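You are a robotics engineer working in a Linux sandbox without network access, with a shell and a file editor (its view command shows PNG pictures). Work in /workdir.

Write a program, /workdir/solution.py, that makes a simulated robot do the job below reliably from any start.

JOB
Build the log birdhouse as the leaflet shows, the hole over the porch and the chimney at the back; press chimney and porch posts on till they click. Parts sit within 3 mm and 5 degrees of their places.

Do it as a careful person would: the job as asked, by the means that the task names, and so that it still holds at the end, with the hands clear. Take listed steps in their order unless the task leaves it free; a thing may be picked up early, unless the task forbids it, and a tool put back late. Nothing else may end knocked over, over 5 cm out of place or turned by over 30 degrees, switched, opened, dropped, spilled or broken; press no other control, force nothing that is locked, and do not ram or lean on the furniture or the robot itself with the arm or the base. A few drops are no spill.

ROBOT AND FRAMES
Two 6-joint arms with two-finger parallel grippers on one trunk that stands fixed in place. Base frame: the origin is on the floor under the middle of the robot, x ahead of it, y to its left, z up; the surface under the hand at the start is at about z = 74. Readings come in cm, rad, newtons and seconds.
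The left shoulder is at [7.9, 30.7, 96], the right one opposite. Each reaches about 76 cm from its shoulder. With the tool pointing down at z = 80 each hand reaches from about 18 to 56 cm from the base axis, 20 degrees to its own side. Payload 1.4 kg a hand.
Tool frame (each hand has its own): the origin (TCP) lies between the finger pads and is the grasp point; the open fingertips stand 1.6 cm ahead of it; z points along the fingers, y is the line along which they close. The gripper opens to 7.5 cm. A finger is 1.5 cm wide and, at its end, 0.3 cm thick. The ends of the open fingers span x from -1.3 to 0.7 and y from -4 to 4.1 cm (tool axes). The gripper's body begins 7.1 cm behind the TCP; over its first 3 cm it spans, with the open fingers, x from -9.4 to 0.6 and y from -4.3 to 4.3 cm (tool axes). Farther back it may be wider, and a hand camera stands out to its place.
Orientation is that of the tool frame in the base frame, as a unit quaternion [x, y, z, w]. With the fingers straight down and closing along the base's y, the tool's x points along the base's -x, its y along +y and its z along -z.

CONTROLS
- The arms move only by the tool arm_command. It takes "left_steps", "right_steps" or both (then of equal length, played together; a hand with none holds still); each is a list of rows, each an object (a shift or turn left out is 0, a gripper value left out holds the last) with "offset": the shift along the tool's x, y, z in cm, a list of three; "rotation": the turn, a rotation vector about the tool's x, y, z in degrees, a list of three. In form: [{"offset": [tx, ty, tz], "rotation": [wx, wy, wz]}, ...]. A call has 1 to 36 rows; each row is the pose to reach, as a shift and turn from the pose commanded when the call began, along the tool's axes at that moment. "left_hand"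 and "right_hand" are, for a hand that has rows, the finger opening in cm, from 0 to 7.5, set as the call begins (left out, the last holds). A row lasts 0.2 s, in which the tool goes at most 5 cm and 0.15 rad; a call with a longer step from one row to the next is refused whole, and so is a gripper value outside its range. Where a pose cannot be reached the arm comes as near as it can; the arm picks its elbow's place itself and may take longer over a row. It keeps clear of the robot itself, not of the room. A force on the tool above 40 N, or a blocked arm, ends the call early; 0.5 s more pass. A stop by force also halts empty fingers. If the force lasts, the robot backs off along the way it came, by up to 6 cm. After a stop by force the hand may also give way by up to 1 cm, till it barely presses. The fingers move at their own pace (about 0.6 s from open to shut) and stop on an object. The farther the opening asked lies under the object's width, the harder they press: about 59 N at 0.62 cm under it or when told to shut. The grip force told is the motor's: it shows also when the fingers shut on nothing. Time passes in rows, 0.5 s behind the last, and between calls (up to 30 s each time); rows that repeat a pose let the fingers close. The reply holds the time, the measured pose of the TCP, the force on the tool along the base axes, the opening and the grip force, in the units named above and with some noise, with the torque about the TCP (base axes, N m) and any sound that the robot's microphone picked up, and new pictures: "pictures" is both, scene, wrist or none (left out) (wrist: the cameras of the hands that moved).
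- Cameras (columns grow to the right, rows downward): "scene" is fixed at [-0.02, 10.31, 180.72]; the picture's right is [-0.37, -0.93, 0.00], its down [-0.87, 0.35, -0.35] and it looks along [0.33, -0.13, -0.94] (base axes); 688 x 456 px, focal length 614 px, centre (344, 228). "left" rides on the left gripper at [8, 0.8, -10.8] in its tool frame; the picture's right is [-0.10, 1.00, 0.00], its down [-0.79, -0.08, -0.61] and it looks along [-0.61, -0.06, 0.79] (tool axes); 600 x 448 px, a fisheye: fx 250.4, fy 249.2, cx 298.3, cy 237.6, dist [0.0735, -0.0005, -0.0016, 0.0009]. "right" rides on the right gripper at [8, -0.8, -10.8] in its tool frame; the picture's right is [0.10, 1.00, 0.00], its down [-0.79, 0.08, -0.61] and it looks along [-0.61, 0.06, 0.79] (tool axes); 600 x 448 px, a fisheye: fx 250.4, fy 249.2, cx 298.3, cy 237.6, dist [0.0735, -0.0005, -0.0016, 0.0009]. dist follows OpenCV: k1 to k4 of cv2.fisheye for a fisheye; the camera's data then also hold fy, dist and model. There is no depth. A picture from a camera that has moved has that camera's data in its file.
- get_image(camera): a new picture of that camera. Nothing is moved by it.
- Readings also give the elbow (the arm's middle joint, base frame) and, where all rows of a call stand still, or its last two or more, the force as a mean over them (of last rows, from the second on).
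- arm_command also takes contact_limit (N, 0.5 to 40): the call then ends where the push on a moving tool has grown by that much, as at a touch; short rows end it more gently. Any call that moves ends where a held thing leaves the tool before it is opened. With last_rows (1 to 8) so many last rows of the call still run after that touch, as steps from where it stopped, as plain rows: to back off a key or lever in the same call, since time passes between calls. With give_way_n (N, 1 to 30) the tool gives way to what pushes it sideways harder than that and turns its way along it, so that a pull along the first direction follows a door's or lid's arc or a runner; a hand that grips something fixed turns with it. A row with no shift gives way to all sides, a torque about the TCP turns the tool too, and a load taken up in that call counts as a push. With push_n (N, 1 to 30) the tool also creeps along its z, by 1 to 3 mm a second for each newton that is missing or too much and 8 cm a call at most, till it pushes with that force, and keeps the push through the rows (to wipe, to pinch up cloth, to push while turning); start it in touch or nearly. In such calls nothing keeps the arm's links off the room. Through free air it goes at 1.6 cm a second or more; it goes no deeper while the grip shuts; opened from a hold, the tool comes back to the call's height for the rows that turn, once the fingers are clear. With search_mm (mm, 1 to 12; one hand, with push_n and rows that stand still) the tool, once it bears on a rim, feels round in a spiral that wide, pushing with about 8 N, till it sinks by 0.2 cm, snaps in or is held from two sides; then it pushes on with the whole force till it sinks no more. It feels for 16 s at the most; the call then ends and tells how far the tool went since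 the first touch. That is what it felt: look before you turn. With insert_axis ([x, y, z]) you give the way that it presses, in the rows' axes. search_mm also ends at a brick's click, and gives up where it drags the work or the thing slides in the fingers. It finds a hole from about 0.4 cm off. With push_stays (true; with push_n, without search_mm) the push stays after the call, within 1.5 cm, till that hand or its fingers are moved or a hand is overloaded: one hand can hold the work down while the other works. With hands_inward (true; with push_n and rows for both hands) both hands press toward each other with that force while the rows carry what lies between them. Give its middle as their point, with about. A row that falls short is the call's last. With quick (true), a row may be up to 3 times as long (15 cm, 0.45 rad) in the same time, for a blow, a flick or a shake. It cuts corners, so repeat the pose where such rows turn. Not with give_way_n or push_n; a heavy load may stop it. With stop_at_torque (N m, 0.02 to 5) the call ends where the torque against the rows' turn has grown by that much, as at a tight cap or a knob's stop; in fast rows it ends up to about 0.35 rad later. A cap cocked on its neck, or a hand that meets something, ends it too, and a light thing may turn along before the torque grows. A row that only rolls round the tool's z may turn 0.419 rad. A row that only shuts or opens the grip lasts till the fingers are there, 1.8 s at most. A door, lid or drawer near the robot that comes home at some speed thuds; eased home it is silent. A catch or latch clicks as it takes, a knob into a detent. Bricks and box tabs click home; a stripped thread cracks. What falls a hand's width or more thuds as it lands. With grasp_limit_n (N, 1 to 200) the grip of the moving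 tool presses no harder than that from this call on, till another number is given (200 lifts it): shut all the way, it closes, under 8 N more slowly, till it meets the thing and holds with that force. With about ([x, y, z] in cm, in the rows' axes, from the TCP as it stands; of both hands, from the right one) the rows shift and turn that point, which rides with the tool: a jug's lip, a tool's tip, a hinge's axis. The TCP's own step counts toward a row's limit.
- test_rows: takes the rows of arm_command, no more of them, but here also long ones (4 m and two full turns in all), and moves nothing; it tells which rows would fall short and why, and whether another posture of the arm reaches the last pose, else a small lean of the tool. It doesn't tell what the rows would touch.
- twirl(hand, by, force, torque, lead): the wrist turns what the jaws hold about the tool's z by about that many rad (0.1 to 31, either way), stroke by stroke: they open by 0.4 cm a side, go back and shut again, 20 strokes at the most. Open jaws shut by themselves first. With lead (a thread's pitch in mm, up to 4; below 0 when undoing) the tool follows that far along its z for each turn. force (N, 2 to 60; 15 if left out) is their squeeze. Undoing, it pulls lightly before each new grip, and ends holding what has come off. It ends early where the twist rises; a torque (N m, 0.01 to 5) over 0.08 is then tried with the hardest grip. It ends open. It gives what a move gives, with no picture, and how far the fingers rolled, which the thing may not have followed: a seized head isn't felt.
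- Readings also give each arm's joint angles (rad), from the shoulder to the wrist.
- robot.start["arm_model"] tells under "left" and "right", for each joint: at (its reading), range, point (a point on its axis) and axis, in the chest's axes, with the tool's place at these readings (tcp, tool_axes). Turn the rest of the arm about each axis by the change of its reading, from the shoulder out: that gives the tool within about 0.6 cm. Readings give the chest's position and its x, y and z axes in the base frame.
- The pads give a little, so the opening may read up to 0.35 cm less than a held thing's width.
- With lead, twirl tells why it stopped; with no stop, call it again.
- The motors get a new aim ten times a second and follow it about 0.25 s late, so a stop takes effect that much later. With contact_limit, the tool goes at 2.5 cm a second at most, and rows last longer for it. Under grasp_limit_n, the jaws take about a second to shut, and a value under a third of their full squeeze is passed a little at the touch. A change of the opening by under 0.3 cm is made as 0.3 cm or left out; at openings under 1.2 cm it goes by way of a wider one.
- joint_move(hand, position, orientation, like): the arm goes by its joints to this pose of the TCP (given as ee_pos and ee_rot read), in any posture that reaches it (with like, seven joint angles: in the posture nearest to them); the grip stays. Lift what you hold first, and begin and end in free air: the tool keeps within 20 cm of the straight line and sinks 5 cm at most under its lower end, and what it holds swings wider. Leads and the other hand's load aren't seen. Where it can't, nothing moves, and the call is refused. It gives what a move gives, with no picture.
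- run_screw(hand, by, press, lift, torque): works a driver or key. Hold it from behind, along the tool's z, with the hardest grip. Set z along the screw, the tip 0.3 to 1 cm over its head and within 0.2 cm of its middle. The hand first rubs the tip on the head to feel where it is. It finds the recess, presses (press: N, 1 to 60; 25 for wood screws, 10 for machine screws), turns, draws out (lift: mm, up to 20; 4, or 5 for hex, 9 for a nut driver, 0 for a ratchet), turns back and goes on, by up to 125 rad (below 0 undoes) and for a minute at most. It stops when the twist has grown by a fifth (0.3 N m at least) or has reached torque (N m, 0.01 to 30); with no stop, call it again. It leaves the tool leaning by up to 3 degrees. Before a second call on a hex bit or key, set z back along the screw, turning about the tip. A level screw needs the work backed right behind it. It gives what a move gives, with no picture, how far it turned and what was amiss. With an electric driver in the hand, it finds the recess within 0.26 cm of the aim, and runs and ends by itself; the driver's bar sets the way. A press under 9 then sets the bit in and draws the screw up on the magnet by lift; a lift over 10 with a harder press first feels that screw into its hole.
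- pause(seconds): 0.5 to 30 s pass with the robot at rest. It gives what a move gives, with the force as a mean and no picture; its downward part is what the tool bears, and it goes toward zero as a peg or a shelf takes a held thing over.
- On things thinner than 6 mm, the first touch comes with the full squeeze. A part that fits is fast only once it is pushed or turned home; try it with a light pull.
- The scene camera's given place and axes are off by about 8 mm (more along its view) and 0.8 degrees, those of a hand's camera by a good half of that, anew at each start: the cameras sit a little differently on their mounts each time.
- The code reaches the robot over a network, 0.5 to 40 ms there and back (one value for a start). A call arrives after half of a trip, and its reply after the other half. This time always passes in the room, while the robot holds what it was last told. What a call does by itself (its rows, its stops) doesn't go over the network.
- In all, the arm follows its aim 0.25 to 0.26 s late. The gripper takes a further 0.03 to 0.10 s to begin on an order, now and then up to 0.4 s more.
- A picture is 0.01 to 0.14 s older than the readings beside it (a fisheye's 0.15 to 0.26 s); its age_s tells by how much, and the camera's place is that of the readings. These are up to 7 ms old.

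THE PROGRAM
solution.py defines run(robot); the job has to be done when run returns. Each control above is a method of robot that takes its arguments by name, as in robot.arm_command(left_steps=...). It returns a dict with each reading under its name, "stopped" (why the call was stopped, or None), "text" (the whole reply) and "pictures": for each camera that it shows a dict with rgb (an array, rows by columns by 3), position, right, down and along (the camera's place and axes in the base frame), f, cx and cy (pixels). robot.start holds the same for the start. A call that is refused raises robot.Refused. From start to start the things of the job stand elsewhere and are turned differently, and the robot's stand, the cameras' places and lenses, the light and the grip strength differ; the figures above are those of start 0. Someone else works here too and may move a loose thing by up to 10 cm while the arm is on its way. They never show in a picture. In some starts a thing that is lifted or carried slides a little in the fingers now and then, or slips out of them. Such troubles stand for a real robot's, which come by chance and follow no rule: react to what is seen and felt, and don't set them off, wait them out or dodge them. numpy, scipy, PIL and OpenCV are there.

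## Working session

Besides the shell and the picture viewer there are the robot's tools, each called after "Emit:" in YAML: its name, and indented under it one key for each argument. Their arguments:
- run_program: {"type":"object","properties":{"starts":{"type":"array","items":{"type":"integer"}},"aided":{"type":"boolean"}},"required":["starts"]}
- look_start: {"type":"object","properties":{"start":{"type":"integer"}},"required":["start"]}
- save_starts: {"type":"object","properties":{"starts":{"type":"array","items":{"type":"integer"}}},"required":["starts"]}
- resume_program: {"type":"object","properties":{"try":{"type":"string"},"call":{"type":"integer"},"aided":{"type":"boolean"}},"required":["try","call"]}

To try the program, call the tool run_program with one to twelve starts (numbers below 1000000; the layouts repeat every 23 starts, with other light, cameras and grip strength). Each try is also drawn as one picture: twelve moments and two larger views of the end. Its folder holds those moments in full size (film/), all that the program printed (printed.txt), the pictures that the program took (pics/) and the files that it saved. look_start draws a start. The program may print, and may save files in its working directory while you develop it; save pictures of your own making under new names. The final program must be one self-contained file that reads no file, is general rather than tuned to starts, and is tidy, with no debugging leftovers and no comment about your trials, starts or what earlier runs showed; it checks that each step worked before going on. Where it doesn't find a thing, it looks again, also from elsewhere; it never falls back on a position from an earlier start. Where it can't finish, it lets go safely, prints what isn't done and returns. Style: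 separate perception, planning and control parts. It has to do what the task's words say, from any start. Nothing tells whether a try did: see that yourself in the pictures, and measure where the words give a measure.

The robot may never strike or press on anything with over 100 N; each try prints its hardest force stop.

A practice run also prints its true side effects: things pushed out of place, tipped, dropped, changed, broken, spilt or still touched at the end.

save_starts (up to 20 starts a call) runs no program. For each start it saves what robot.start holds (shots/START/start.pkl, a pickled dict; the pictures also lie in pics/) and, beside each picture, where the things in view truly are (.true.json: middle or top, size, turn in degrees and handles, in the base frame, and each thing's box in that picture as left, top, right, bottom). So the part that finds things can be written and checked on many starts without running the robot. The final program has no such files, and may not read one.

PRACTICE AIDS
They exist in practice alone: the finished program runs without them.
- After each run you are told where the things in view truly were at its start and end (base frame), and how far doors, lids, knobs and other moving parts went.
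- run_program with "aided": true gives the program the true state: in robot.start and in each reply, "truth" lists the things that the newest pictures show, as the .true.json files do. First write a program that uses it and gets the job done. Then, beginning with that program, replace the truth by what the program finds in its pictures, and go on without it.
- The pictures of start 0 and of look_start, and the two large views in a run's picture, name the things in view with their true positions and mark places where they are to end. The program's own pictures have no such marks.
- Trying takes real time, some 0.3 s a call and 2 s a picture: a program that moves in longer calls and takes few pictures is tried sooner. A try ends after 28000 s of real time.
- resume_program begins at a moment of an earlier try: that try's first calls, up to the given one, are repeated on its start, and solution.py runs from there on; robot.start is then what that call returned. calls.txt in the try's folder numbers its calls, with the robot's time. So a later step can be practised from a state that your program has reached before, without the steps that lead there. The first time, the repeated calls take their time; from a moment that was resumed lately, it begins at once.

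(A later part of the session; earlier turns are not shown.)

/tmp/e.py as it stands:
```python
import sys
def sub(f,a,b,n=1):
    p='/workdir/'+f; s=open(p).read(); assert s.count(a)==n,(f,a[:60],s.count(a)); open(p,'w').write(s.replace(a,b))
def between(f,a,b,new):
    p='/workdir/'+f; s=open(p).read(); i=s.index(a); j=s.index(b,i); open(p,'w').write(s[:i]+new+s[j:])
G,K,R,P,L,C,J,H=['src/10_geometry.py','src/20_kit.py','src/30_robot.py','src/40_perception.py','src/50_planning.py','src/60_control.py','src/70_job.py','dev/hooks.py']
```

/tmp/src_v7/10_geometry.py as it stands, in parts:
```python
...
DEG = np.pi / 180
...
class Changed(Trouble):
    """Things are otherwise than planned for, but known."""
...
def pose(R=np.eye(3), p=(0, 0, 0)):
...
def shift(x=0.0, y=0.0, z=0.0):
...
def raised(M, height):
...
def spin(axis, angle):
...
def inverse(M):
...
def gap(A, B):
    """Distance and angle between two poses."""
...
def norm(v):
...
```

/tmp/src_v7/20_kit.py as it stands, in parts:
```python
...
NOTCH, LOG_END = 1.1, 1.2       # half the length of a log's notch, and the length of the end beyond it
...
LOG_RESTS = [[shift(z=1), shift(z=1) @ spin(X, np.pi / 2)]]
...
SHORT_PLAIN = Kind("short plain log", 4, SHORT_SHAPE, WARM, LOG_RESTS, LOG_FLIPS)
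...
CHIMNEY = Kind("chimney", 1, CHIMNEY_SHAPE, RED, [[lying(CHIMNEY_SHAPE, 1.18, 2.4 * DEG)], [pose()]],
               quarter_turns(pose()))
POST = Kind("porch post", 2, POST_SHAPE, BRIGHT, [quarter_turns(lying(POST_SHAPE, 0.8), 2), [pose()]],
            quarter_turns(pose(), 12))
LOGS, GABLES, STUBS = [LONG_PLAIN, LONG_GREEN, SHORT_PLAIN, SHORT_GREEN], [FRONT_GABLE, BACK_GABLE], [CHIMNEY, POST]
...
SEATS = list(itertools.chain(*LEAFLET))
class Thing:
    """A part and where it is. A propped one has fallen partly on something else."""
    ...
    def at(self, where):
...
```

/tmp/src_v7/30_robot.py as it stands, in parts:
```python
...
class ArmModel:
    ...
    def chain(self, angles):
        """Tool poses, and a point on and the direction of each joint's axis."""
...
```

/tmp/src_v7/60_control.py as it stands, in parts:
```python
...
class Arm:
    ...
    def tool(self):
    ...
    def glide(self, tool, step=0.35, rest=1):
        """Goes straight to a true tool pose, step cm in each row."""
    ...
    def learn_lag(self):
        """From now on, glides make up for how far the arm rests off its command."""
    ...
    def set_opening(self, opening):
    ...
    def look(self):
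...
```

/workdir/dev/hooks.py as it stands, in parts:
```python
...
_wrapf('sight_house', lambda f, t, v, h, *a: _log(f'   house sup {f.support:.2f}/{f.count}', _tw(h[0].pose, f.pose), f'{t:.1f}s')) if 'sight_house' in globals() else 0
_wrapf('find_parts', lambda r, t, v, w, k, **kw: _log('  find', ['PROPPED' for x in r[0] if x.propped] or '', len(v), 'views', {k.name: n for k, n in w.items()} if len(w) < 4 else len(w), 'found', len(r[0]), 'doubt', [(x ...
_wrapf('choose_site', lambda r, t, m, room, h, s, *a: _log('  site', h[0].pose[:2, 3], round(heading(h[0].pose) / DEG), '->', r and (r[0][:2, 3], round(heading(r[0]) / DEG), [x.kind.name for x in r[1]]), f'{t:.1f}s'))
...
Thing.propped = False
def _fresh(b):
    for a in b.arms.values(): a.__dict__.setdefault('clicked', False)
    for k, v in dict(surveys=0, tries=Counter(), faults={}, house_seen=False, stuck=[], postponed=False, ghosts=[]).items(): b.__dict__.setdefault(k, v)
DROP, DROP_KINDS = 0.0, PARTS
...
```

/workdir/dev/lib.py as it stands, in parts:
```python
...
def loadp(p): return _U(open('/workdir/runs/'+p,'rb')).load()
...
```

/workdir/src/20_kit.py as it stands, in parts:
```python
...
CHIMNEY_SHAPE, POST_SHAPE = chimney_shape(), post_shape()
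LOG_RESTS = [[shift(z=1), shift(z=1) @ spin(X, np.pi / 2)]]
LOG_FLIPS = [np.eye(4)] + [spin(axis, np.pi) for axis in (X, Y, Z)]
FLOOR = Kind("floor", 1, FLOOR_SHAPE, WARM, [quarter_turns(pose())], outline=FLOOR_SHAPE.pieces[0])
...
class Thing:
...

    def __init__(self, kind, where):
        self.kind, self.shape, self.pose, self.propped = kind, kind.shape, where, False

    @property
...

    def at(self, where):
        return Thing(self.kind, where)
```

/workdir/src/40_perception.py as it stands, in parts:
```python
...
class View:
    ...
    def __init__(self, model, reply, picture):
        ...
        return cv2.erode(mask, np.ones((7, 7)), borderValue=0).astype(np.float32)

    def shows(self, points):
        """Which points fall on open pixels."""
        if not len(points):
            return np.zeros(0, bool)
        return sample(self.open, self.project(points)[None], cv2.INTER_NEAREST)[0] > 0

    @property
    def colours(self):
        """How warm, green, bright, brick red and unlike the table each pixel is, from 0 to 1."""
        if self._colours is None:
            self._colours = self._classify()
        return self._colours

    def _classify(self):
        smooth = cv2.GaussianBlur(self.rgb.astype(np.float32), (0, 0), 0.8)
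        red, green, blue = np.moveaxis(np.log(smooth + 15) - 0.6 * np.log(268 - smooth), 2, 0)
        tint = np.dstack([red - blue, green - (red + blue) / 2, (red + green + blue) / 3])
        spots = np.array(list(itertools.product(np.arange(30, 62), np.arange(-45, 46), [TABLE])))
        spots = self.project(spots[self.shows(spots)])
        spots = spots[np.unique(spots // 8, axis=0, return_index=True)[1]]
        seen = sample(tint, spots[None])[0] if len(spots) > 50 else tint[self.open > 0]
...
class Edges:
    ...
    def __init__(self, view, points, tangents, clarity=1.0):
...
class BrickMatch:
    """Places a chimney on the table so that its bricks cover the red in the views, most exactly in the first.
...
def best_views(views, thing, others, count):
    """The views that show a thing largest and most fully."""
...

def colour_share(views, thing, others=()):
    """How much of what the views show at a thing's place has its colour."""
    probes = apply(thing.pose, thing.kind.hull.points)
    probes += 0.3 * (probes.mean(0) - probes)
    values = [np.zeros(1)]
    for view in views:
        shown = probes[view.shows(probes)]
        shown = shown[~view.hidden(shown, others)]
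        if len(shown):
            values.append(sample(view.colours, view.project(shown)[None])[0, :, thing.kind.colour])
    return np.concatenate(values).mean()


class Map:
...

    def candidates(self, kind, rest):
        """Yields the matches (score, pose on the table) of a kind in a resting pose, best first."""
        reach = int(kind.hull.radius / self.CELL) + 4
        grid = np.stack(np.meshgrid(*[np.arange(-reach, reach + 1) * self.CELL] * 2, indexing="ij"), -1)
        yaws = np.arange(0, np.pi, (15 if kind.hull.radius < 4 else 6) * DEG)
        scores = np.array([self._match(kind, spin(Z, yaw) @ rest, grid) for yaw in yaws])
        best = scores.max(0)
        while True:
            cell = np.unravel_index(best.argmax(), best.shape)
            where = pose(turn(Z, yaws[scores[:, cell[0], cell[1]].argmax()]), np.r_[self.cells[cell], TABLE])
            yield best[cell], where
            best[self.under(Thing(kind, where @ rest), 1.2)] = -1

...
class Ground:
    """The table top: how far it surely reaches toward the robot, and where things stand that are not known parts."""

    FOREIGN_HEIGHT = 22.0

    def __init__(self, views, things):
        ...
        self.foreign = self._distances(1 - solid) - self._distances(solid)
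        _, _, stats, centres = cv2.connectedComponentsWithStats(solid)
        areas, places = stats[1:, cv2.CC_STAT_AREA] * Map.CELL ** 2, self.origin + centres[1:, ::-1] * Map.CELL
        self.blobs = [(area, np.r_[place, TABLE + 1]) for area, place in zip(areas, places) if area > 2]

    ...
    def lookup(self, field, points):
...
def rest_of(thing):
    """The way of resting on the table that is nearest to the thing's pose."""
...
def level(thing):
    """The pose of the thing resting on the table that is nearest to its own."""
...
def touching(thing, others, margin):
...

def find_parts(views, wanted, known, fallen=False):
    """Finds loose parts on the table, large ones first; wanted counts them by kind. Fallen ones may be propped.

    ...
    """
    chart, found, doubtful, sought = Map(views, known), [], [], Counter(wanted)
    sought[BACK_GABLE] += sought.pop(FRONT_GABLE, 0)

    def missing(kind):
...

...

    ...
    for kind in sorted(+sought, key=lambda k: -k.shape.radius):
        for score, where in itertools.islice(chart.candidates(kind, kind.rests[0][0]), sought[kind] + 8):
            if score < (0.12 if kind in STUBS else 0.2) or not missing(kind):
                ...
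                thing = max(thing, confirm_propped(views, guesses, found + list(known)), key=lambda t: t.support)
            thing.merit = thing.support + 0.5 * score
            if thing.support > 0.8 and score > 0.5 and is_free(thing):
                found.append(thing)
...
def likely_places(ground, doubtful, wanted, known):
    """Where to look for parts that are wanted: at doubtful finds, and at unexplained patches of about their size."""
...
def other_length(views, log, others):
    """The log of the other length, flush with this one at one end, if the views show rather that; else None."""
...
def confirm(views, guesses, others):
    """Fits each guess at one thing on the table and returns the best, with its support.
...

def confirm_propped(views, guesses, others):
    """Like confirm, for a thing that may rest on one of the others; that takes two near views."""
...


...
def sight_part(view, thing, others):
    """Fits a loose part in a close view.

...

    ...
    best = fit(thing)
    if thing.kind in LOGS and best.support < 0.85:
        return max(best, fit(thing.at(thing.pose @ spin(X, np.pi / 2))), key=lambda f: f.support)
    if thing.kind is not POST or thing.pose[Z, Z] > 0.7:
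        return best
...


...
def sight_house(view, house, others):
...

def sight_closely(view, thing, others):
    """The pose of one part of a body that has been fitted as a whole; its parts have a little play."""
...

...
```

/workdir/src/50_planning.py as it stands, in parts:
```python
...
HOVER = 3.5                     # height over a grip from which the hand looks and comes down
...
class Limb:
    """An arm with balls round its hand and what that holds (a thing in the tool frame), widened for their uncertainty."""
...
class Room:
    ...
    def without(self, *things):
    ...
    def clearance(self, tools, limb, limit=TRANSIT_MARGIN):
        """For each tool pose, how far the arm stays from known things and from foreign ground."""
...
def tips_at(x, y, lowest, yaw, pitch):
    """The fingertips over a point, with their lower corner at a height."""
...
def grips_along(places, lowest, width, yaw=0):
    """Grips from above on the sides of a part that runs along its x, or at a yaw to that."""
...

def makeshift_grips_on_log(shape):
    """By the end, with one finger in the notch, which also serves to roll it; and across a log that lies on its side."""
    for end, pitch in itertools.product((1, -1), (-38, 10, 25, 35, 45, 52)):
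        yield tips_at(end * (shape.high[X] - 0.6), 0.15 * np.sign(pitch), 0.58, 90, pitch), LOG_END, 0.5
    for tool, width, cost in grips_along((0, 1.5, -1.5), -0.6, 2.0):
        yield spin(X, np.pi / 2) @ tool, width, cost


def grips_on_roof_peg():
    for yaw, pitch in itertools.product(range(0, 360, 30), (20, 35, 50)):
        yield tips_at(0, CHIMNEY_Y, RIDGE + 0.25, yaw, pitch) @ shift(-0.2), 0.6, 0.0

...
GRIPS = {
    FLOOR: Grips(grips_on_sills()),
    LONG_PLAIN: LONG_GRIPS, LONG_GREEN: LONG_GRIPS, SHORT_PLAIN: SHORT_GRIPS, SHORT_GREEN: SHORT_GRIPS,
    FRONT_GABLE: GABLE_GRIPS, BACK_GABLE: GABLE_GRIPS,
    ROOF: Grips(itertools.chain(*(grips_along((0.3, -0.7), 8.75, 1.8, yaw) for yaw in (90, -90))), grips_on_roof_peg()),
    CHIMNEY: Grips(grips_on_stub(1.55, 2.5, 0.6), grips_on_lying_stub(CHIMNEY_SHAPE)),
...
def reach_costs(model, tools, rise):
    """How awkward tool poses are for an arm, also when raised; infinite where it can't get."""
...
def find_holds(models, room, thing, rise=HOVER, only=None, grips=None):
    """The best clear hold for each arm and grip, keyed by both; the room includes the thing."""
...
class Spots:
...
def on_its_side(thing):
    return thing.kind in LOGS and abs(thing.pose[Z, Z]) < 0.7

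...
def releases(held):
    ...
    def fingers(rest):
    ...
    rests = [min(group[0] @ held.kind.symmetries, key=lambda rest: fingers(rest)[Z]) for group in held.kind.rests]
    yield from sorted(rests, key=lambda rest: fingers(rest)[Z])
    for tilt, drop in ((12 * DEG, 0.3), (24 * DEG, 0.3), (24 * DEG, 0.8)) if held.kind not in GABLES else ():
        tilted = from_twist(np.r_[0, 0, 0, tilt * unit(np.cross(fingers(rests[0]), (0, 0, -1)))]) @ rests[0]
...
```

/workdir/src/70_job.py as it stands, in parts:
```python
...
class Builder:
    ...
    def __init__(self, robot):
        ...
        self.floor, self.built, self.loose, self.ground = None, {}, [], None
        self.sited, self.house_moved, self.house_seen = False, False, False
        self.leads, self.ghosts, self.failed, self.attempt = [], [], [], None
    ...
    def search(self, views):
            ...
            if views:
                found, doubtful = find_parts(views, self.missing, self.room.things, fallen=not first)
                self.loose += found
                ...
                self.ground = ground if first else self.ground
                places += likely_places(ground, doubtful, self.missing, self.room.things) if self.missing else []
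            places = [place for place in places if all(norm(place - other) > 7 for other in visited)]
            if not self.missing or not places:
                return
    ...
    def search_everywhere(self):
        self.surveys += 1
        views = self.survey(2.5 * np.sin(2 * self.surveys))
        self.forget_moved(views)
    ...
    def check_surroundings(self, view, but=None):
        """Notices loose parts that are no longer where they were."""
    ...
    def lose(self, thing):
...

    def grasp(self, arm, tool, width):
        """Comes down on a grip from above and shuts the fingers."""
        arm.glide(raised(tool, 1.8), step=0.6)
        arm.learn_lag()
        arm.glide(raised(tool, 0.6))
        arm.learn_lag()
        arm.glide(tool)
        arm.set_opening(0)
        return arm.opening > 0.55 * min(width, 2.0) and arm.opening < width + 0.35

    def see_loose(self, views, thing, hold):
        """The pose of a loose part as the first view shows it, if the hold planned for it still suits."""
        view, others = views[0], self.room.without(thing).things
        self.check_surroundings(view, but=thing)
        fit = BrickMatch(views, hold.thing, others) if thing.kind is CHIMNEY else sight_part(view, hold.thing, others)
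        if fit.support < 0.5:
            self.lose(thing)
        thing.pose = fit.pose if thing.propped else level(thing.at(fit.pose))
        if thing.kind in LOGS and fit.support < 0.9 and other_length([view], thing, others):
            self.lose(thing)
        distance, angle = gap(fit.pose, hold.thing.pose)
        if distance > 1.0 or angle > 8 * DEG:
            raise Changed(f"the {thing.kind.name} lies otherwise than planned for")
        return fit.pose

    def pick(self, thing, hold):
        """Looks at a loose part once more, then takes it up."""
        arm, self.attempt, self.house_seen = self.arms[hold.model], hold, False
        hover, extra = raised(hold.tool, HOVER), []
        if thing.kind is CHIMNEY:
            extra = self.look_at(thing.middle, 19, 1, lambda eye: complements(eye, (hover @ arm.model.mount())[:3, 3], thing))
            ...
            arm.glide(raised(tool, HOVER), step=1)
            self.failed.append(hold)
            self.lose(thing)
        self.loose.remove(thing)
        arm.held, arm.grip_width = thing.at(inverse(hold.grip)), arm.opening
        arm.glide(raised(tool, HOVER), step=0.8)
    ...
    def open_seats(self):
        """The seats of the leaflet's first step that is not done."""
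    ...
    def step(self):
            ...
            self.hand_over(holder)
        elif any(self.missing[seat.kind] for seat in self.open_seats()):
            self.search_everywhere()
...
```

```bash
cd /workdir; cat > /tmp/p.py <<'E'
from e import *
sub(K,'''LOG_RESTS = [[shift(z=1), shift(z=1) @ spin(X, np.pi / 2)]]
''','''LOG_RESTS = [[shift(z=1)],  # on its notches; on its side or a chamfer
             [shift(z=z) @ spin(X, roll * DEG) for z, roll in ((1, 90), (1.14, 39), (1.14, -39))]]
''')
sub(P,'''    def candidates(self, kind, rest):
        """Yields the matches (score, pose on the table) of a kind in a resting pose, best first."""''','''    def candidates(self, kind, rest, area=True):
        """Yields the matches (score, pose on the table) of a kind in a resting pose within an area, best first."""''')
sub(P,"        best = scores.max(0)\n","        best = np.where(area, scores.max(0), -1)\n")
sub(P,'''    """The table top: how far it surely reaches toward the robot, and where things stand that are not known parts."""
''','''    """The table top: how far it surely reaches, where foreign things stand, and where a part may stray to."""
''')
sub(P,'''        _, _, stats, centres = cv2.connectedComponentsWithStats(solid)
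''','''        self.stray_area = (self.inside > -14) & (self.foreign > 0.6) | (len(things) <= len(SEATS))
        _, _, stats, centres = cv2.connectedComponentsWithStats(solid)
''')
between(P,'def find_parts(','    chart, found, doubtful','''def find_parts(views, wanted, known, ground=None):
    """Finds loose parts on the table, large ones first; wanted counts them by kind.

    If the ground is known, the parts have strayed and may lie in any way.
    Returns the sure finds, and the doubtful ones in the order in which they deserve a closer look.
    """
''')
between(P,'''        for score, where in itertools.islice(chart.candidates(kind''','''            thing.merit =''','''        candidates = chart.candidates(kind, kind.rests[0][0], ground is None or ground.stray_area)
        for score, where in itertools.islice(candidates, sought[kind] + 8):
            if score < (0.12 if kind in STUBS else 0.2) or not missing(kind):
                break
            guesses, others = [Thing(kind, where @ rest) for rest in kind.rests[0]], found + list(known)
            thing = {CHIMNEY: confirm_chimney, POST: confirm_post}.get(kind, confirm)(views, guesses, others)
            if ground and thing.support < 0.88 and kind not in STUBS:
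                thing = confirm_fallen(views, thing, where, others)
''')
sub(P,'''def confirm_propped(views, guesses, others):''','''def confirm_fallen(views, thing, where, others):
    """The thing, or a better fit at the same place with the thing rolled over or propped on one of the others."""
    guesses = [thing.at(where @ rest) for rest in itertools.chain(*thing.kind.rests)]
    if thing.kind in LOGS:
        thing = max(thing, confirm(views, guesses[1:], others), key=lambda t: t.support)
    if thing.support < 0.8 and touching(guesses[0], others, 0.5):
        thing = max(thing, confirm_propped(views, guesses, others), key=lambda t: t.support)
    return thing


def confirm_propped(views, guesses, others):''')
sub(P,'''    if thing.kind in LOGS and best.support < 0.85:
        return max(best, fit(thing.at(thing.pose @ spin(X, np.pi / 2))), key=lambda f: f.support)
''','''    if thing.kind in LOGS:
        flat = level(thing) @ inverse(rest_of(thing))
        rests = sorted((min(rest @ thing.kind.symmetries, key=lambda r: gap(flat @ r, thing.pose)[1])
                        for rest in itertools.chain(*LOG_RESTS)), key=lambda r: gap(flat @ r, thing.pose)[1])
        for rest, aside in itertools.product(rests, (0.0, 0.8, -0.8)):
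            other = fit(thing.at(flat @ shift(y=aside) @ rest)) if best.support < 0.8 else best
            best = other if other.support > best.support + 0.04 else best
''')
sub(P,'''def sight_closely(''','''def among_neighbours(view, thing, house, loose):
    """The pose of a thing that a view shows, corrected for how far off the view shows the things right beside it."""
    near = house * touching(thing, house, 2.5) + [t for t in loose if t.kind not in STUBS and touching(thing, [t], 2.5)]
    if near:
        fit = sight_house(view, near, [t for t in house + loose if t not in near] + [thing])
        corrected = near[0].pose @ inverse(fit.pose) @ thing.pose
        if fit.support > 0.6 and fit.count > 60 and gap(corrected, thing.pose)[0] < 2:
            return corrected
    return thing.pose


def sight_closely(''')
sub(L,"return thing.kind in LOGS and abs(thing.pose[Z, Z]) < 0.7","return thing.kind in LOGS and abs(rest_of(thing)[Z, Z]) < 0.9")
sub(L,'''    yield from sorted(rests, key=lambda rest: fingers(rest)[Z])
''','''    yield from rests if held.kind in LOGS else sorted(rests, key=lambda rest: fingers(rest)[Z])
''')
sub(C,'''    @property
    def grips_something''','''    @property
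    def borne(self):
        """The upward force on the hand."""
        return self.reply[self.side + "_ft_force"][Z]

    @property
    def grips_something''')
sub(J,"find_parts(views, self.missing, self.room.things, fallen=not first)","find_parts(views, self.missing, self.room.things, None if first else self.ground)")
sub(J,'''            places = [place for place in places if all(norm(place - other) > 7 for other in visited)]
''','''            places = [place for place in places if all(norm(place - other) > 7 for other in visited)]
''')
sub(J,'''                places += likely_places(ground, doubtful, self.missing, self.room.things) if self.missing else []
''','''                signs = likely_places(ground, doubtful, self.missing, self.room.things) if self.missing else []
                places += [place for place in signs if self.ground.lookup(self.ground.stray_area, place)]
''')
between(J,'    def grasp(','    def pick(','''    def grasp(self, arm, tool, width):
        """Comes down on a grip from above and shuts the fingers, unless they land on something."""
        arm.glide(raised(tool, 1.8), step=0.6)
        unloaded = arm.borne
        for goal in raised(tool, np.array([0.6, 0.0])):
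            arm.learn_lag()
            arm.glide(goal)
            if arm.tool[Z, 3] > goal[Z, 3] + 0.6 or arm.borne > unloaded + 9:
                return False
        arm.set_opening(0)
        return 0.55 * min(width, 2.0) < arm.opening < width + 0.35

    def see_loose(self, views, thing, hold):
        """The pose of a loose part as the first view shows it, if the hold planned for it still suits."""
        view, room = views[0], self.room.without(thing)
        self.check_surroundings(view, but=thing)
        fit = (BrickMatch(views, hold.thing, room.things) if thing.kind is CHIMNEY else
               sight_part(view, hold.thing, room.things))
        seen = thing.at(fit.pose, thing.propped)
        if fit.support < 0.5 or thing.kind in LOGS and fit.support < 0.9 and other_length([view], seen, room.things):
            self.lose(thing)
        thing.pose = among_neighbours(view, seen, self.house, room.without(*self.house).things)
        thing.pose = thing.pose if thing.propped else level(thing)
        distance, angle = gap(thing.pose, hold.thing.pose)
        clear = room.clearance((thing.pose @ hold.grip)[None], Limb(hold.model, hold.opening))[0, 0]
        if distance > 1.0 or angle > 8 * DEG or clear < -0.2:
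            raise Changed(f"the {thing.kind.name} lies otherwise than planned for")
        return fit.pose

''')
sub(K,'''    def __init__(self, kind, where):
        self.kind, self.shape, self.pose, self.propped = kind, kind.shape, where, False
''','''    def __init__(self, kind, where, propped=False):
        self.kind, self.shape, self.pose, self.propped = kind, kind.shape, where, propped
''')
sub(K,'''    def at(self, where):
        return Thing(self.kind, where)''','''    def at(self, where, propped=False):
        return Thing(self.kind, where, propped)''')
sub(J,'''            self.failed.append(hold)
            self.lose(thing)
''','''            self.failed.append(hold)
            self.survey_due = True
            self.lose(thing)
''')
sub(J,"        self.surveys += 1\n","        self.surveys, self.survey_due = self.surveys + 1, False\n")
sub(J,"self.sited, self.house_moved, self.house_seen = False, False, False","self.sited, self.house_moved, self.house_seen, self.survey_due = False, False, False, False")
sub(J,"elif any(self.missing[seat.kind] for seat in self.open_seats()):","elif self.survey_due or any(self.missing[seat.kind] for seat in self.open_seats()):")
sub(H,"ghosts=[])","ghosts=[], survey_due=False)")
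sub(H,"lambda r, t, v, w, k, **kw:","lambda r, t, v, w, k, *g:")
E
python3 /tmp/p.py; grep -n "rests" src/*.py | cut -c1-170
```

```text
src/20_kit.py:98:    def __init__(self, name, count, shape, colour, rests, symmetries=(np.eye(4),), outline=None):
src/20_kit.py:99:        self.name, self.count, self.shape, self.colour, self.rests = name, count, shape, colour, rests
src/40_perception.py:328:        starts = [flat @ spin(Z, yaw * DEG) @ rests[0] for rests, span in zip(CHIMNEY.rests, (360, 90))
src/40_perception.py:483:    rests = np.array(list(itertools.chain(*thing.kind.rests)))[:, None] @ thing.kind.symmetries
src/40_perception.py:484:    return max(rests.reshape(-1, 4, 4), key=lambda rest: rest[Z, :3] @ thing.pose[Z, :3])
src/40_perception.py:524:        candidates = chart.candidates(kind, kind.rests[0][0], ground is None or ground.stray_area)
src/40_perception.py:528:            guesses, others = [Thing(kind, where @ rest) for rest in kind.rests[0]], found + list(known)
src/40_perception.py:664:    guesses = [thing.at(where @ rest) for rest in itertools.chain(*thing.kind.rests)]
src/40_perception.py:753:        rests = sorted((min(rest @ thing.kind.symmetries, key=lambda r: gap(flat @ r, thing.pose)[1])
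src/40_perception.py:755:        for rest, aside in itertools.product(rests, (0.0, 0.8, -0.8)):
src/40_perception.py:826:        where = min((where @ rest for rest in FLOOR.rests[0]), key=lambda start: gap(start, near)[1])
src/40_perception.py:837:    where = min((where @ rest for rest in FLOOR.rests[0]), key=lambda start: gap(start, near)[1])
src/40_perception.py:912:                fit = lock_on_floor(view, floor.pose, FLOOR.rests[0][:1 if locked else 4])
src/50_planning.py:366:    grips, upright = GRIPS[log.kind], log.kind.rests[0][0]
src/50_planning.py:390:    rests = [min(group[0] @ held.kind.symmetries, key=lambda rest: fingers(rest)[Z]) for group in held.kind.rests]
src/50_planning.py:391:    yield from rests if held.kind in LOGS else sorted(rests, key=lambda rest: fingers(rest)[Z])
src/50_planning.py:393:        tilted = from_twist(np.r_[0, 0, 0, tilt * unit(np.cross(fingers(rests[0]), (0, 0, -1)))]) @ rests[0]
src/50_planning.py:483:    lying_there = Thing(seat.kind, base @ seat.kind.rests[0][0])
src/60_control.py:121:        """From now on, glides make up for how far the arm rests off its command."""
```

```bash
cd /workdir; cat > /tmp/p.py <<'E'
from e import *
sub(H,'''def _fresh(b):
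''','''def _fresh(b):
    if not hasattr(b.ground, 'stray_area'): b.ground.stray_area = (b.ground.inside > -14) & (b.ground.foreign > 0.6)
''')
E
python3 /tmp/p.py; ls runs/029_start37/ck05*.pkl runs/029_start43/ck05*.pkl runs/029_start24/ck0[26]*.pkl runs/029_start28/ck00* | tr '\n' ' '; ./build dev 029_start37/ck0534.pkl; cat build
```

```text
runs/029_start24/ck0216.pkl runs/029_start24/ck0231.pkl runs/029_start24/ck0237.pkl runs/029_start24/ck0252.pkl runs/029_start24/ck0258.pkl runs/029_start24/ck0285.pkl runs/029_start24/ck0298.pkl runs/029_start24/ck0614.pkl runs/029_start24/ck0651.pkl runs/029_start28/ck0074.pkl runs/029_start28/ck0089.pkl runs/029_start28/ck0095.pkl runs/029_start37/ck0511.pkl runs/029_start37/ck0517.pkl runs/029_start37/ck0534.pkl runs/029_start37/ck0574.pkl runs/029_start43/ck0508.pkl runs/029_start43/ck0525.pkl runs/029_start43/ck0531.pkl runs/029_start43/ck0536.pkl runs/029_start43/ck0559.pkl runs/029_start43/ck0564.pkl runs/029_start43/ck0575.pkl runs/029_start43/ck0581.pkl runs/029_start43/ck0586.pkl runs/029_start43/ck0593.pkl 3020 solution.py
#!/bin/bash
cd /workdir
cat src/[0-9]*.py > solution.py
if [ "$1" = dev ]; then
  if [ -n "$2" ] && [ "$2" != - ]; then echo "RESUME='/workdir/runs/$2'" >> solution.py; else echo "RESUME=None" >> solution.py; fi
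  cat dev/hooks.py >> solution.py
  [ -n "$3" ] && cat dev/$3.py >> solution.py
fi
./py -c "import ast;ast.parse(open('/workdir/solution.py').read())" && wc -l solution.py
```

Emit:
resume_program:
  try: "029_start37"
  call: 534
  aided: true

```text
start 37: the program ran to its end; ended at 1026 s after 112 calls; force stops 0; side effects: none; picture: runs/030_start37/film.png
truly, at the start (base frame, cm): birdhouse floor middle [48.3, -1.2, 79.4], turned -90.0 degrees; long plain log middle [35.2, 10.6, 75.0], turned 3.0 degrees; long plain log middle [52.5, 10.5, 75.0], turned 0.0 degrees; short plain log middle [32.5, -1.6, 75.0], turned 122.0 degrees; short plain log middle [36.2, -15.1, 75.0], turned 5.0 degrees; long plain log middle [35.1, 15.3, 75.0], turned 4.0 degrees; long plain log middle [58.3, 15.2, 75.0], turned 6.0 degrees; short green log middle [35.8, -25.5, 75.0], turned 180.0 degrees; short green log middle [33.5, -41.6, 75.0], turned 175.0 degrees; long green log middle [31.7, 19.9, 75.0], turned 2.0 degrees; long green log middle [57.8, 24.7, 75.0], turned -5.0 degrees; short plain log middle [31.3, -30.1, 75.0], turned -6.0 degrees; short plain log middle [35.1, -34.8, 75.0], turned 3.0 degrees; long plain log middle [32.0, 26.5, 75.0], turned -15.0 degrees; long plain log middle [53.7, 19.9, 75.0], turned -2.0 degrees; gable with a hole middle [40.6, 36.3, 77.7], turned -13.0 degrees
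truly, at the end (base frame, cm): birdhouse floor middle [47.1, -1.2, 79.4], turned -68.0 degrees; long plain log middle [45.4, -1.9, 78.6], turned -68.0 degrees; long plain log middle [45.4, -1.9, 76.6], turned -68.0 degrees; short plain log middle [47.3, 4.8, 77.6], turned -158.0 degrees; short plain log middle [51.4, -5.4, 77.6], turned 22.0 degrees; long plain log middle [35.1, 15.2, 75.0], turned 4.0 degrees; long plain log middle [53.2, 1.3, 78.6], turned -68.0 degrees; short green log middle [51.3, -5.4, 79.6], turned -158.0 degrees; short green log middle [47.3, 4.8, 79.6], turned -158.0 degrees; long green log middle [45.4, -1.9, 80.6], turned -68.0 degrees; long green log middle [53.3, 1.3, 80.6], turned -68.0 degrees; short plain log middle [23.7, 4.8, 75.1], turned 78.0 degrees; short plain log middle [51.4, -5.3, 81.6], turned 22.0 degrees; long plain log middle [32.0, 26.5, 75.0], turned -15.0 degrees; long plain log middle [53.2, 1.2, 76.6], turned -68.0 degrees; gable with a hole middle [40.6, 36.3, 77.7], turned -13.0 degrees
Setback: a short plain log is not where it was.
Setback: there is no way to bring a short plain log to its place.
Setback: there is no way to bring a short plain log to its place.
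Setback: there is no way to bring a short plain log to its place.
Setback: there is no way to bring a short plain log to its place.
Setback: there is no way to bring a short plain log to its place.
Setback: there is no way to bring a short plain log to its place.
Setback: there is no way to bring a short plain log to its place.
Setback: there is no way to bring a short plain log to its place.
Setback: there is no way to bring a short plain log to its place.
Stopped: there is no way to bring a short plain log to its place.
Not in place: 1 x short plain log, 2 x long plain log, 1 x plain gable, 1 x gable with a hole, 1 x roof, 1 x chimney, 2 x porch post
todo 9 calls 646 cpu 81
```

```bash
cd /workdir; W=170 ./show 030_start37 530 700 "part porch|part chim|held sup|house sup|misfit|sway|SEAT|part gable|part plain|part roof" | head -20; ls runs/030_start37/ck*; cat > /tmp/t.py <<'E'
from lib import *
b,n=loadp('030_start37/'+sorted(os.listdir('/workdir/runs/030_start37'),key=lambda f:f*f.startswith('ck'))[-1])
th=[t for t in b.loose if t.kind is SHORT_PLAIN][0]; print(th.pose, b.ghosts)
h=find_holds(b.models,b.room,th); print([(k[0].side,k[1],round(v.cost,1),v.width) for k,v in h.items()])
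g=GRIPS[th.kind]; tools=(th.pose@th.kind.symmetries)[:,None]@g.tools
for m in b.models:
    c=reach_costs(m,tools,HOVER)
    for s,i in np.argwhere(np.isfinite(c)&(g.widths==LOG_END)):
        way=raised(tools[s,i],np.linspace(0,HOVER,3)); print(m.side,s,i,round(c[s,i],1),tools[s,i][:3,2],b.room.clearance(way,Limb(m,2.4),1.0).min(0))
E
./py /tmp/t.py
```

```text
[534] look_at [38.04 3.9 75. ] (22,)
[540] find 2 views {'short plain log': 1, 'long plain log': 1} found 1 doubt [('long plain log', [26.0, -58.0], 0.61), ('long plain log', [22.0, 2.0], 0.49), ('long plain
[540] look_at [37.5 26.33 75. ] (22,)
[546] find 4 views {'long plain log': 1} found 1 doubt []
[546] pick short plain log right [ 40. -54.4] up 0.0 pitch -5 w2.0/3.7 c3.7
[551] part short plain log sup 0.34/179 [ 0.38 -0.68 0.39 -0.68 -51.09 -0.76]
[551] TROUBLE Lost a short plain log is not where it was
[553] look_at [ 40.03 -54.41 75. ] (22,)
[556] find 1 views {'short plain log': 1} found 0 doubt [('short plain log', [53.0, -54.0], 0.38), ('short plain log', [67.0, -56.0], 0.46), ('short plain log', [34.0, -5
[556] look_at [ 75.59 -37.66 75. ] (22,)
[556] find 1 views {'short plain log': 1} found 0 doubt [('short plain log', [53.0, -54.0], 0.38), ('short plain log', [67.0, -56.0], 0.46), ('short plain log', [34.0, -5
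[626] find 22 views {'short plain log': 1} found 1 doubt []
[626] TROUBLE Trouble there is no way to bring a short plain log to its place
[628] site [46.2 -1.99] -69 -> (array([46.2 , -1.99]), -69, [])
[628] TROUBLE Trouble there is no way to bring a short plain log to its place
[630] site [46.2 -1.99] -69 -> (array([46.2 , -1.99]), -69, [])
[630] TROUBLE Trouble there is no way to bring a short plain log to its place
[632] site [46.2 -1.99] -69 -> (array([46.2 , -1.99]), -69, [])
[632] TROUBLE Trouble there is no way to bring a short plain log to its place
[634] site [46.2 -1.99] -69 -> (array([46.2 , -1.99]), -69, [])
runs/030_start37/ck0534.pkl
runs/030_start37/ck0546.pkl
runs/030_start37/ck0553.pkl
runs/030_start37/ck0556.pkl
runs/030_start37/ck0626.pkl
runs/030_start37/ck0628.pkl
runs/030_start37/ck0630.pkl
runs/030_start37/ck0632.pkl
runs/030_start37/ck0634.pkl
runs/030_start37/ck0636.pkl
runs/030_start37/ck0638.pkl
runs/030_start37/ck0640.pkl
runs/030_start37/ck0642.pkl
runs/030_start37/ck0644.pkl
[[ 0.23 -0.76 -0.61 22.78]
 [ 0.97  0.18  0.14  4.48]
 [ 0.   -0.63  0.78 75.14]
 [ 0.    0.    0.    1.  ]] []
[]
left 0 55 1.3 [ 0.47 -0.11 -0.87] [-5.97  1.  ]
left 0 56 2.3 [ 0.24 -0.06 -0.97] [-5.32  1.  ]
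left 3 48 0.3 [ 0.02 -0.   -1.  ] [-0.1  1. ]
left 3 49 0.4 [ 0.73 -0.17 -0.66] [-5.42  1.  ]
left 3 50 0.6 [ 0.87 -0.21 -0.44] [-5.68  1.  ]
left 3 54 0.2 [ 0.02 -0.   -1.  ] [-0.1  1. ]
right 0 49 0.5 [ 0.47 -0.11 -0.87] [-5.97  1.  ]
right 0 50 0.6 [ 0.24 -0.06 -0.97] [-4.82  1.  ]
right 0 51 0.7 [ 0.07 -0.02 -1.  ] [-3.79  1.  ]
right 0 52 0.8 [-0.1   0.02 -0.99] [-2.42  1.  ]
right 0 53 0.9 [-0.22  0.05 -0.97] [-1.31  1.  ]
right 0 55 0.5 [ 0.47 -0.11 -0.87] [-5.97  1.  ]
right 0 56 0.6 [ 0.24 -0.06 -0.97] [-5.32  1.  ]
right 0 57 0.7 [ 0.07 -0.02 -1.  ] [-4.67  1.  ]
right 0 58 0.8 [-0.1   0.02 -0.99] [-3.04  1.  ]
right 0 59 1.0 [-0.22  0.05 -0.97] [-2.1  1. ]
right 3 48 0.4 [ 0.02 -0.   -1.  ] [-0.6  1. ]
right 3 49 0.9 [ 0.73 -0.17 -0.66] [-5.25  1.  ]
right 3 50 2.6 [ 0.87 -0.21 -0.44] [-5.68  1.  ]
right 3 54 0.4 [ 0.02 -0.   -1.  ] [-0.6  1. ]
right 3 55 0.8 [ 0.73 -0.17 -0.66] [-5.25  1.  ]
right 3 56 1.4 [ 0.87 -0.21 -0.44] [-5.39  1.  ]
```

```bash
cd /workdir; cat > /tmp/p.py <<'E'
from e import *
between(L,'def makeshift_grips_on_log','def grips_on_roof_peg','''def makeshift_grips_on_log(shape):
    """By the end, with one finger in the notch, which also serves to roll it; and across a log that has rolled."""
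    for end, pitch in itertools.product((1, -1), (-38, -25, 10, 25, 35, 45, 52)):
        yield tips_at(end * (shape.high[X] - 0.6), 0.15 * np.sign(pitch), 0.58, 90, pitch), LOG_END, 0.5
    for tool, width, cost in grips_along((0, 1.5, -1.5), -0.6, 2.0):
        yield spin(X, np.pi / 2) @ tool, width, cost
    for roll, pitch in itertools.product((51, -51), range(-15, 50, 10)):
        yield spin(X, roll * DEG) @ tips_at(0, 0, -0.4, 0, pitch), 2.27, 1.0


''')
sub(P,'''            thing.merit = thing.support + 0.5 * score
''','''            if ground and thing.support < 0.88 and not seen_near(views, thing, others):
                thing.support = min(thing.support, 0.65)
            thing.merit = thing.support + 0.5 * score
''')
sub(P,'''def colour_share(''','''def seen_near(views, thing, others):
    return any(norm(view.eye - thing.middle) < 26 + thing.shape.radius for view in best_views(views, thing, others, 3))


def colour_share(''')
E
python3 /tmp/p.py; ./build dev 029_start37/ck0534.pkl
```

```text
3028 solution.py
```

Emit:
resume_program:
  try: "029_start37"
  call: 534
  aided: true

```text
start 37: the program ran to its end; ended at 1358 s after 349 calls; force stops 0; side effects: none; picture: runs/031_start37/film.png
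truly, at the start (base frame, cm): birdhouse floor middle [48.3, -1.2, 79.4], turned -90.0 degrees; long plain log middle [35.2, 10.6, 75.0], turned 3.0 degrees; long plain log middle [52.5, 10.5, 75.0], turned 0.0 degrees; short plain log middle [32.5, -1.6, 75.0], turned 122.0 degrees; short plain log middle [36.2, -15.1, 75.0], turned 5.0 degrees; long plain log middle [35.1, 15.3, 75.0], turned 4.0 degrees; long plain log middle [58.3, 15.2, 75.0], turned 6.0 degrees; short green log middle [35.8, -25.5, 75.0], turned 180.0 degrees; short green log middle [33.5, -41.6, 75.0], turned 175.0 degrees; long green log middle [31.7, 19.9, 75.0], turned 2.0 degrees; long green log middle [57.8, 24.7, 75.0], turned -5.0 degrees; short plain log middle [31.3, -30.1, 75.0], turned -6.0 degrees; short plain log middle [35.1, -34.8, 75.0], turned 3.0 degrees; long plain log middle [32.0, 26.5, 75.0], turned -15.0 degrees; long plain log middle [53.7, 19.9, 75.0], turned -2.0 degrees; gable with a hole middle [40.6, 36.3, 77.7], turned -13.0 degrees
truly, at the end (base frame, cm): birdhouse floor middle [47.3, -1.0, 79.4], turned -69.0 degrees; long plain log middle [45.6, -1.7, 78.6], turned -68.0 degrees; long plain log middle [45.6, -1.7, 76.6], turned -69.0 degrees; short plain log middle [47.6, 5.0, 77.6], turned -159.0 degrees; short plain log middle [51.5, -5.3, 77.6], turned 21.0 degrees; long plain log middle [53.4, 1.4, 78.6], turned -69.0 degrees; short green log middle [51.5, -5.2, 79.6], turned -159.0 degrees; short green log middle [47.5, 5.0, 79.6], turned -158.0 degrees; long green log middle [45.6, -1.7, 80.6], turned -69.0 degrees; long green log middle [53.5, 1.4, 80.6], turned -69.0 degrees; short plain log middle [47.5, 5.0, 81.6], turned -158.0 degrees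; short plain log middle [51.5, -5.2, 81.6], turned 22.0 degrees; long plain log middle [45.7, -1.7, 82.6], turned -69.0 degrees; long plain log middle [53.4, 1.3, 76.6], turned -69.0 degrees; gable with a hole middle [45.5, -1.7, 87.2], turned -69.0 degrees; plain gable middle [53.4, 1.4, 87.2], turned -69.0 degrees
The birdhouse is built.
todo 0 calls 883 cpu 62
```

```bash
cd /workdir; W=150 ./show 031_start37 530 640 "part porch|part chim|held sup|house sup|misfit|sway|SEAT|part gable|part plain|part roof" | head -24; ./build dev 029_start43/ck0559.pkl
```

```text
[534] look_at [38.04 3.9 75. ] (22,)
[540] find 2 views {'short plain log': 1, 'long plain log': 1} found 0 doubt [('short plain log', [40.0, -54.0], 0.65), ('long plain log', [71.0, 44.0
[540] look_at [71.17 43.67 75.14] (22,)
[546] find 4 views {'short plain log': 1, 'long plain log': 1} found 0 doubt [('long plain log', [72.0, 5.0], 0.65), ('long plain log', [69.0, -39.0],
[546] look_at [37.53 26.3 75. ] (22,)
[552] find 6 views {'short plain log': 1, 'long plain log': 1} found 2 doubt []
[552] pick short plain log right [22.7 4.5] up 0.8 pitch 5 w2.3/4.0 c0.2
[557] part short plain log sup 0.79/195 [ 0.01 0.17 0.09 0.21 -0.16 -0.13]
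[562] set_down right [ 34. -16.] up 0.8 pitch 5 w2.3/4.0 c0.2
[570] part short plain log sup 0.79/195 [ 0.01 0.02 0.05 -0.15 -0.1 0.08]
[570] pick short plain log right [ 34. -16.] up 0.8 pitch 6 w1.2/2.9 c0.7
[573] part short plain log sup 0.74/192 [ 0.04 0.26 0. -0.29 -0.08 -0.12]
[578] set_down right [ 36. -24.] up 1.0 pitch 45 w1.2/2.9 c0.9
[586] part short plain log sup 0.79/192 [-0.27 0.06 0.18 -0.14 -0.04 0.23]
[586] pick short plain log right [ 35.7 -23.9] up 1.0 pitch 45 w2.0/3.7 c0.5
[589] part short plain log sup 0.80/173 [ 0.11 0.53 0.05 0.11 -0.12 -0.02]
[594] insert 11 right [46.5 4. ] up 1.0 pitch 45 w2.0/3.7 c0.1
[613] pick long plain log left [34.6 14.8] up 1.0 pitch 30 w2.0/3.7 c0.3
[618] part long plain log sup 0.92/202 [-0.03 -0.13 0.03 -0.08 -0.09 -0.08]
[623] insert 12 left [52.3 0.2] up 1.0 pitch 30 w2.0/3.7 c0.4
3028 solution.py
```

Emit:
resume_program:
  try: "029_start43"
  call: 559
  aided: true

```text
start 43: the program ran to its end; ended at 1880 s after 863 calls; force stops 0; side effects: none; picture: runs/032_start43/film.png
truly, at the start (base frame, cm): birdhouse floor middle [48.8, -3.9, 79.4], turned -89.0 degrees; long plain log middle [38.3, 8.8, 75.0], turned 7.0 degrees; long plain log middle [63.4, -1.0, 75.0], turned -83.0 degrees; short plain log middle [37.2, -17.3, 75.0], turned -2.0 degrees; short plain log middle [39.4, -22.6, 75.0], turned -3.0 degrees; long plain log middle [40.0, 15.6, 75.0], turned 3.0 degrees; long plain log middle [57.6, 13.9, 75.0], turned -2.0 degrees; short green log middle [38.0, -26.5, 75.0], turned 0.0 degrees; short green log middle [41.5, -41.2, 75.0], turned 2.0 degrees; long green log middle [38.1, 21.4, 75.0], turned -4.0 degrees; long green log middle [63.6, 27.9, 75.0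], turned -5.0 degrees; short plain log middle [37.3, -31.1, 75.0], turned 5.0 degrees; short plain log middle [39.2, -35.7, 75.0], turned 1.0 degrees; long plain log middle [40.6, 26.5, 75.0], turned 0.0 degrees; long plain log middle [55.2, 20.4, 75.0], turned 2.0 degrees; gable with a hole middle [43.2, 32.6, 77.7], turned -7.0 degrees
truly, at the end (base frame, cm): birdhouse floor middle [43.9, -0.3, 79.4], turned -66.0 degrees; long plain log middle [49.9, 2.5, 76.6], turned -66.0 degrees; long plain log middle [63.4, -1.0, 75.0], turned -83.0 degrees; short plain log middle [43.9, 5.7, 77.6], turned 24.0 degrees; short plain log middle [42.4, -11.8, 75.0], turned 28.0 degrees; long plain log middle [50.0, 2.5, 78.6], turned -65.0 degrees; long plain log middle [42.3, -1.0, 78.6], turned -66.0 degrees; short green log middle [48.4, -4.2, 79.6], turned 25.0 degrees; short green log middle [43.8, 5.7, 79.6], turned 24.0 degrees; long green log middle [49.9, 2.4, 80.6], turned -66.0 degrees; long green log middle [42.3, -0.9, 80.6], turned -66.0 degrees; short plain log middle [48.4, -4.2, 81.6], turned 25.0 degrees; short plain log middle [48.3, -4.3, 77.6], turned 24.0 degrees; long plain log middle [42.3, -1.1, 76.6], turned -66.0 degrees; long plain log middle [55.2, 20.3, 75.0], turned 1.0 degrees; gable with a hole middle [43.2, 32.6, 77.7], turned -7.0 degrees
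Setback: a short plain log is not where it was.
Setback: a short plain log is not where it was.
Setback: a short plain log is not where it was.
Setback: a short plain log is not where it was.
Setback: a short plain log is not where it was.
Setback: a short plain log is not where it was.
Setback: a short plain log is not where it was.
Setback: a short plain log is not where it was.
Setback: a short plain log is not where it was.
Setback: a short plain log is not where it was.
Stopped: a short plain log is not where it was.
Not in place: 1 x short plain log, 2 x long plain log, 1 x plain gable, 1 x gable with a hole, 1 x roof, 1 x chimney, 2 x porch post
todo 9 calls 1422 cpu 62
```

```bash
cd /workdir; awk -F'[][ ]' '($2>=559 && $2<=580)' runs/032_start43/log.txt | sed -E 's/ +/ /g' | cut -c1-150; W=150 ./show 032_start43 580 1500 "part porch|part chim|held sup|misfit|sway|SEAT|part gable|part plain|part roof|look_at|find|TROUB" | head -30
```

```text
[559 0s] STEP 11
[559 0s] pick short plain log right [ 42.8 -12.1] up 0.0 pitch -38 w1.2/2.9 c0.9
[561 834s] cmd right 29 {'right_hand': 2.9} w 2.89 F [-0.4, 0.1, 1.0] 
[562 834s] look right [ 38.56 -16.62 79.52]
[562 834s] part short plain log sup 0.93/131 [-0.09 -0.91 -0.21 -0.03 0.12 -0.63] 0.1s
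[562 834s] house sup 0.69/1106 [ 0.43 -0.44 -0.39 0.17 0.09 -0.16] 0.6s
[563 836s] glide miss [ 0.04 0.04 0.16 -0.02 -0.1 -0.15] F [-0.7, 0.4, 0.8]
[564 838s] glide miss [-0.09 0.03 -0.01 -0.06 0.04 -0.1 ] F [-0.2, -0.3, 0.2]
[565 839s] glide miss [ 0.06 -0.01 -0.02 0.07 0.04 0.25] F [0.4, 1.0, 0.3]
[566 840s] cmd right 2 {'right_hand': 0.0} w 0.0 F [-0.6, 0.7, 1.1] 
[567 841s] cmd right 2 {'right_hand': 2.9} w 2.89 F [-0.2, 0.1, 0.2] 
[568 843s] glide miss [ 0.08 -0.06 -0.29 0.12 0.21 0.12] F [1.0, 0.6, -0.6]
[568 843s] TROUBLE Lost a short plain log is not where it was
[570 846s] glide miss [-0.09 -0.01 -0.06 -0.03 0.05 -0.09] F [0.2, -0.5, -0.5]
[570 846s] STEP 11
[570 846s] look_at [ 42.32 -12.53 75. ] (22,)
[572 852s] cmd right 28 {'right_hand': 7.5} w 7.49 F [0.2, 0.4, 0.6] 
[573 852s] look right [43.55 -9.82 84.58]
[575 855s] cmd right 9 {'right_hand': 7.5} w 7.49 F [-0.9, -0.8, 0.0] 
[576 855s] look right [41.55 -7.66 83.74]
[576 855s] find 2 views {'short plain log': 1} found 1 doubt [] 1.1s
[576 855s] STEP 11
[580 864s] cmd left 14 {'left_hand': 7.5} w 7.49 F [-0.1, -0.3, 0.1] 
[646] pick short plain log right [ 42.6 -11.8] up 0.0 pitch -38 w1.2/2.9 c4.4
[649] part short plain log sup 0.94/131 [ 0.1 -1.02 -0.2 -0.06 0.08 -0.21]
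[649] house sup 0.70/1091 [ 0.26 -0.32 -0.32 0.06 0.17 0.07]
[733] pick short plain log right [ 42.6 -11.7] up 0.0 pitch -38 w1.2/2.9 c7.9
[736] part short plain log sup 0.93/132 [ 0.07 -1.08 -0.19 -0.05 0.09 -0.15]
[736] house sup 0.71/1099 [ 0.27 -0.34 -0.31 -0.02 0.18 0.02]
[814] pick short plain log right [ 42.6 -11.6] up 0.0 pitch -38 w1.2/2.9 c11.4
[817] part short plain log sup 0.94/132 [ 0.14 -1.19 -0.2 -0.03 0.12 -0.48]
[817] house sup 0.71/1096 [ 0.4 -0.47 -0.34 0.12 0.11 -0.18]
[901] pick short plain log right [ 42.6 -11.6] up 0.0 pitch -38 w1.2/2.9 c14.9
[904] part short plain log sup 0.95/131 [ 0.09 -1.14 -0.24 -0.06 0.13 -0.3 ]
[904] house sup 0.72/1097 [ 0.29 -0.43 -0.33 -0.04 0.18 -0.11]
[988] pick short plain log right [ 42.7 -11.6] up 0.0 pitch -38 w1.2/2.9 c18.4
[991] part short plain log sup 0.93/132 [ 0. -1.1 -0.21 -0.03 0.12 -0.06]
[991] house sup 0.72/1091 [ 0.28 -0.32 -0.36 0.15 0.11 0.09]
[1069] pick short plain log right [ 42.6 -11.6] up 0.0 pitch -38 w1.2/2.9 c21.9
[1072] part short plain log sup 0.94/131 [ 0.08 -1.11 -0.22 -0.05 0.12 -0.36]
[1072] house sup 0.73/1089 [ 0.31 -0.4 -0.35 0.07 0.15 -0.11]
[1156] pick short plain log right [ 42.6 -11.6] up 0.0 pitch -38 w1.2/2.9 c25.4
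[1159] part short plain log sup 0.93/131 [ 0.07 -1.02 -0.24 -0.05 0.12 -0.11]
[1159] house sup 0.71/1090 [ 0.26 -0.33 -0.35 0. 0.15 0.03]
[1243] pick short plain log right [ 42.6 -11.6] up 0.0 pitch -38 w1.2/2.9 c28.9
[1246] part short plain log sup 0.95/132 [ 0.07 -1.12 -0.21 -0.06 0.14 -0.24]
[1246] house sup 0.73/1090 [ 0.3 -0.37 -0.36 0.12 0.16 0. ]
[1324] pick short plain log right [ 42.6 -11.6] up 0.0 pitch -38 w1.2/2.9 c32.4
[1327] part short plain log sup 0.95/132 [ 0.14 -1.13 -0.22 -0.06 0.13 -0.39]
[1327] house sup 0.71/1090 [ 0.39 -0.45 -0.34 0.02 0.17 -0.16]
[1411] pick short plain log right [ 42.6 -11.6] up 0.0 pitch -38 w1.2/2.9 c35.9
[1414] part short plain log sup 0.93/131 [ 0.12 -1.07 -0.19 -0.06 0.1 -0.17]
[1414] house sup 0.72/1096 [ 0.31 -0.38 -0.31 0.01 0.15 -0.03]
```

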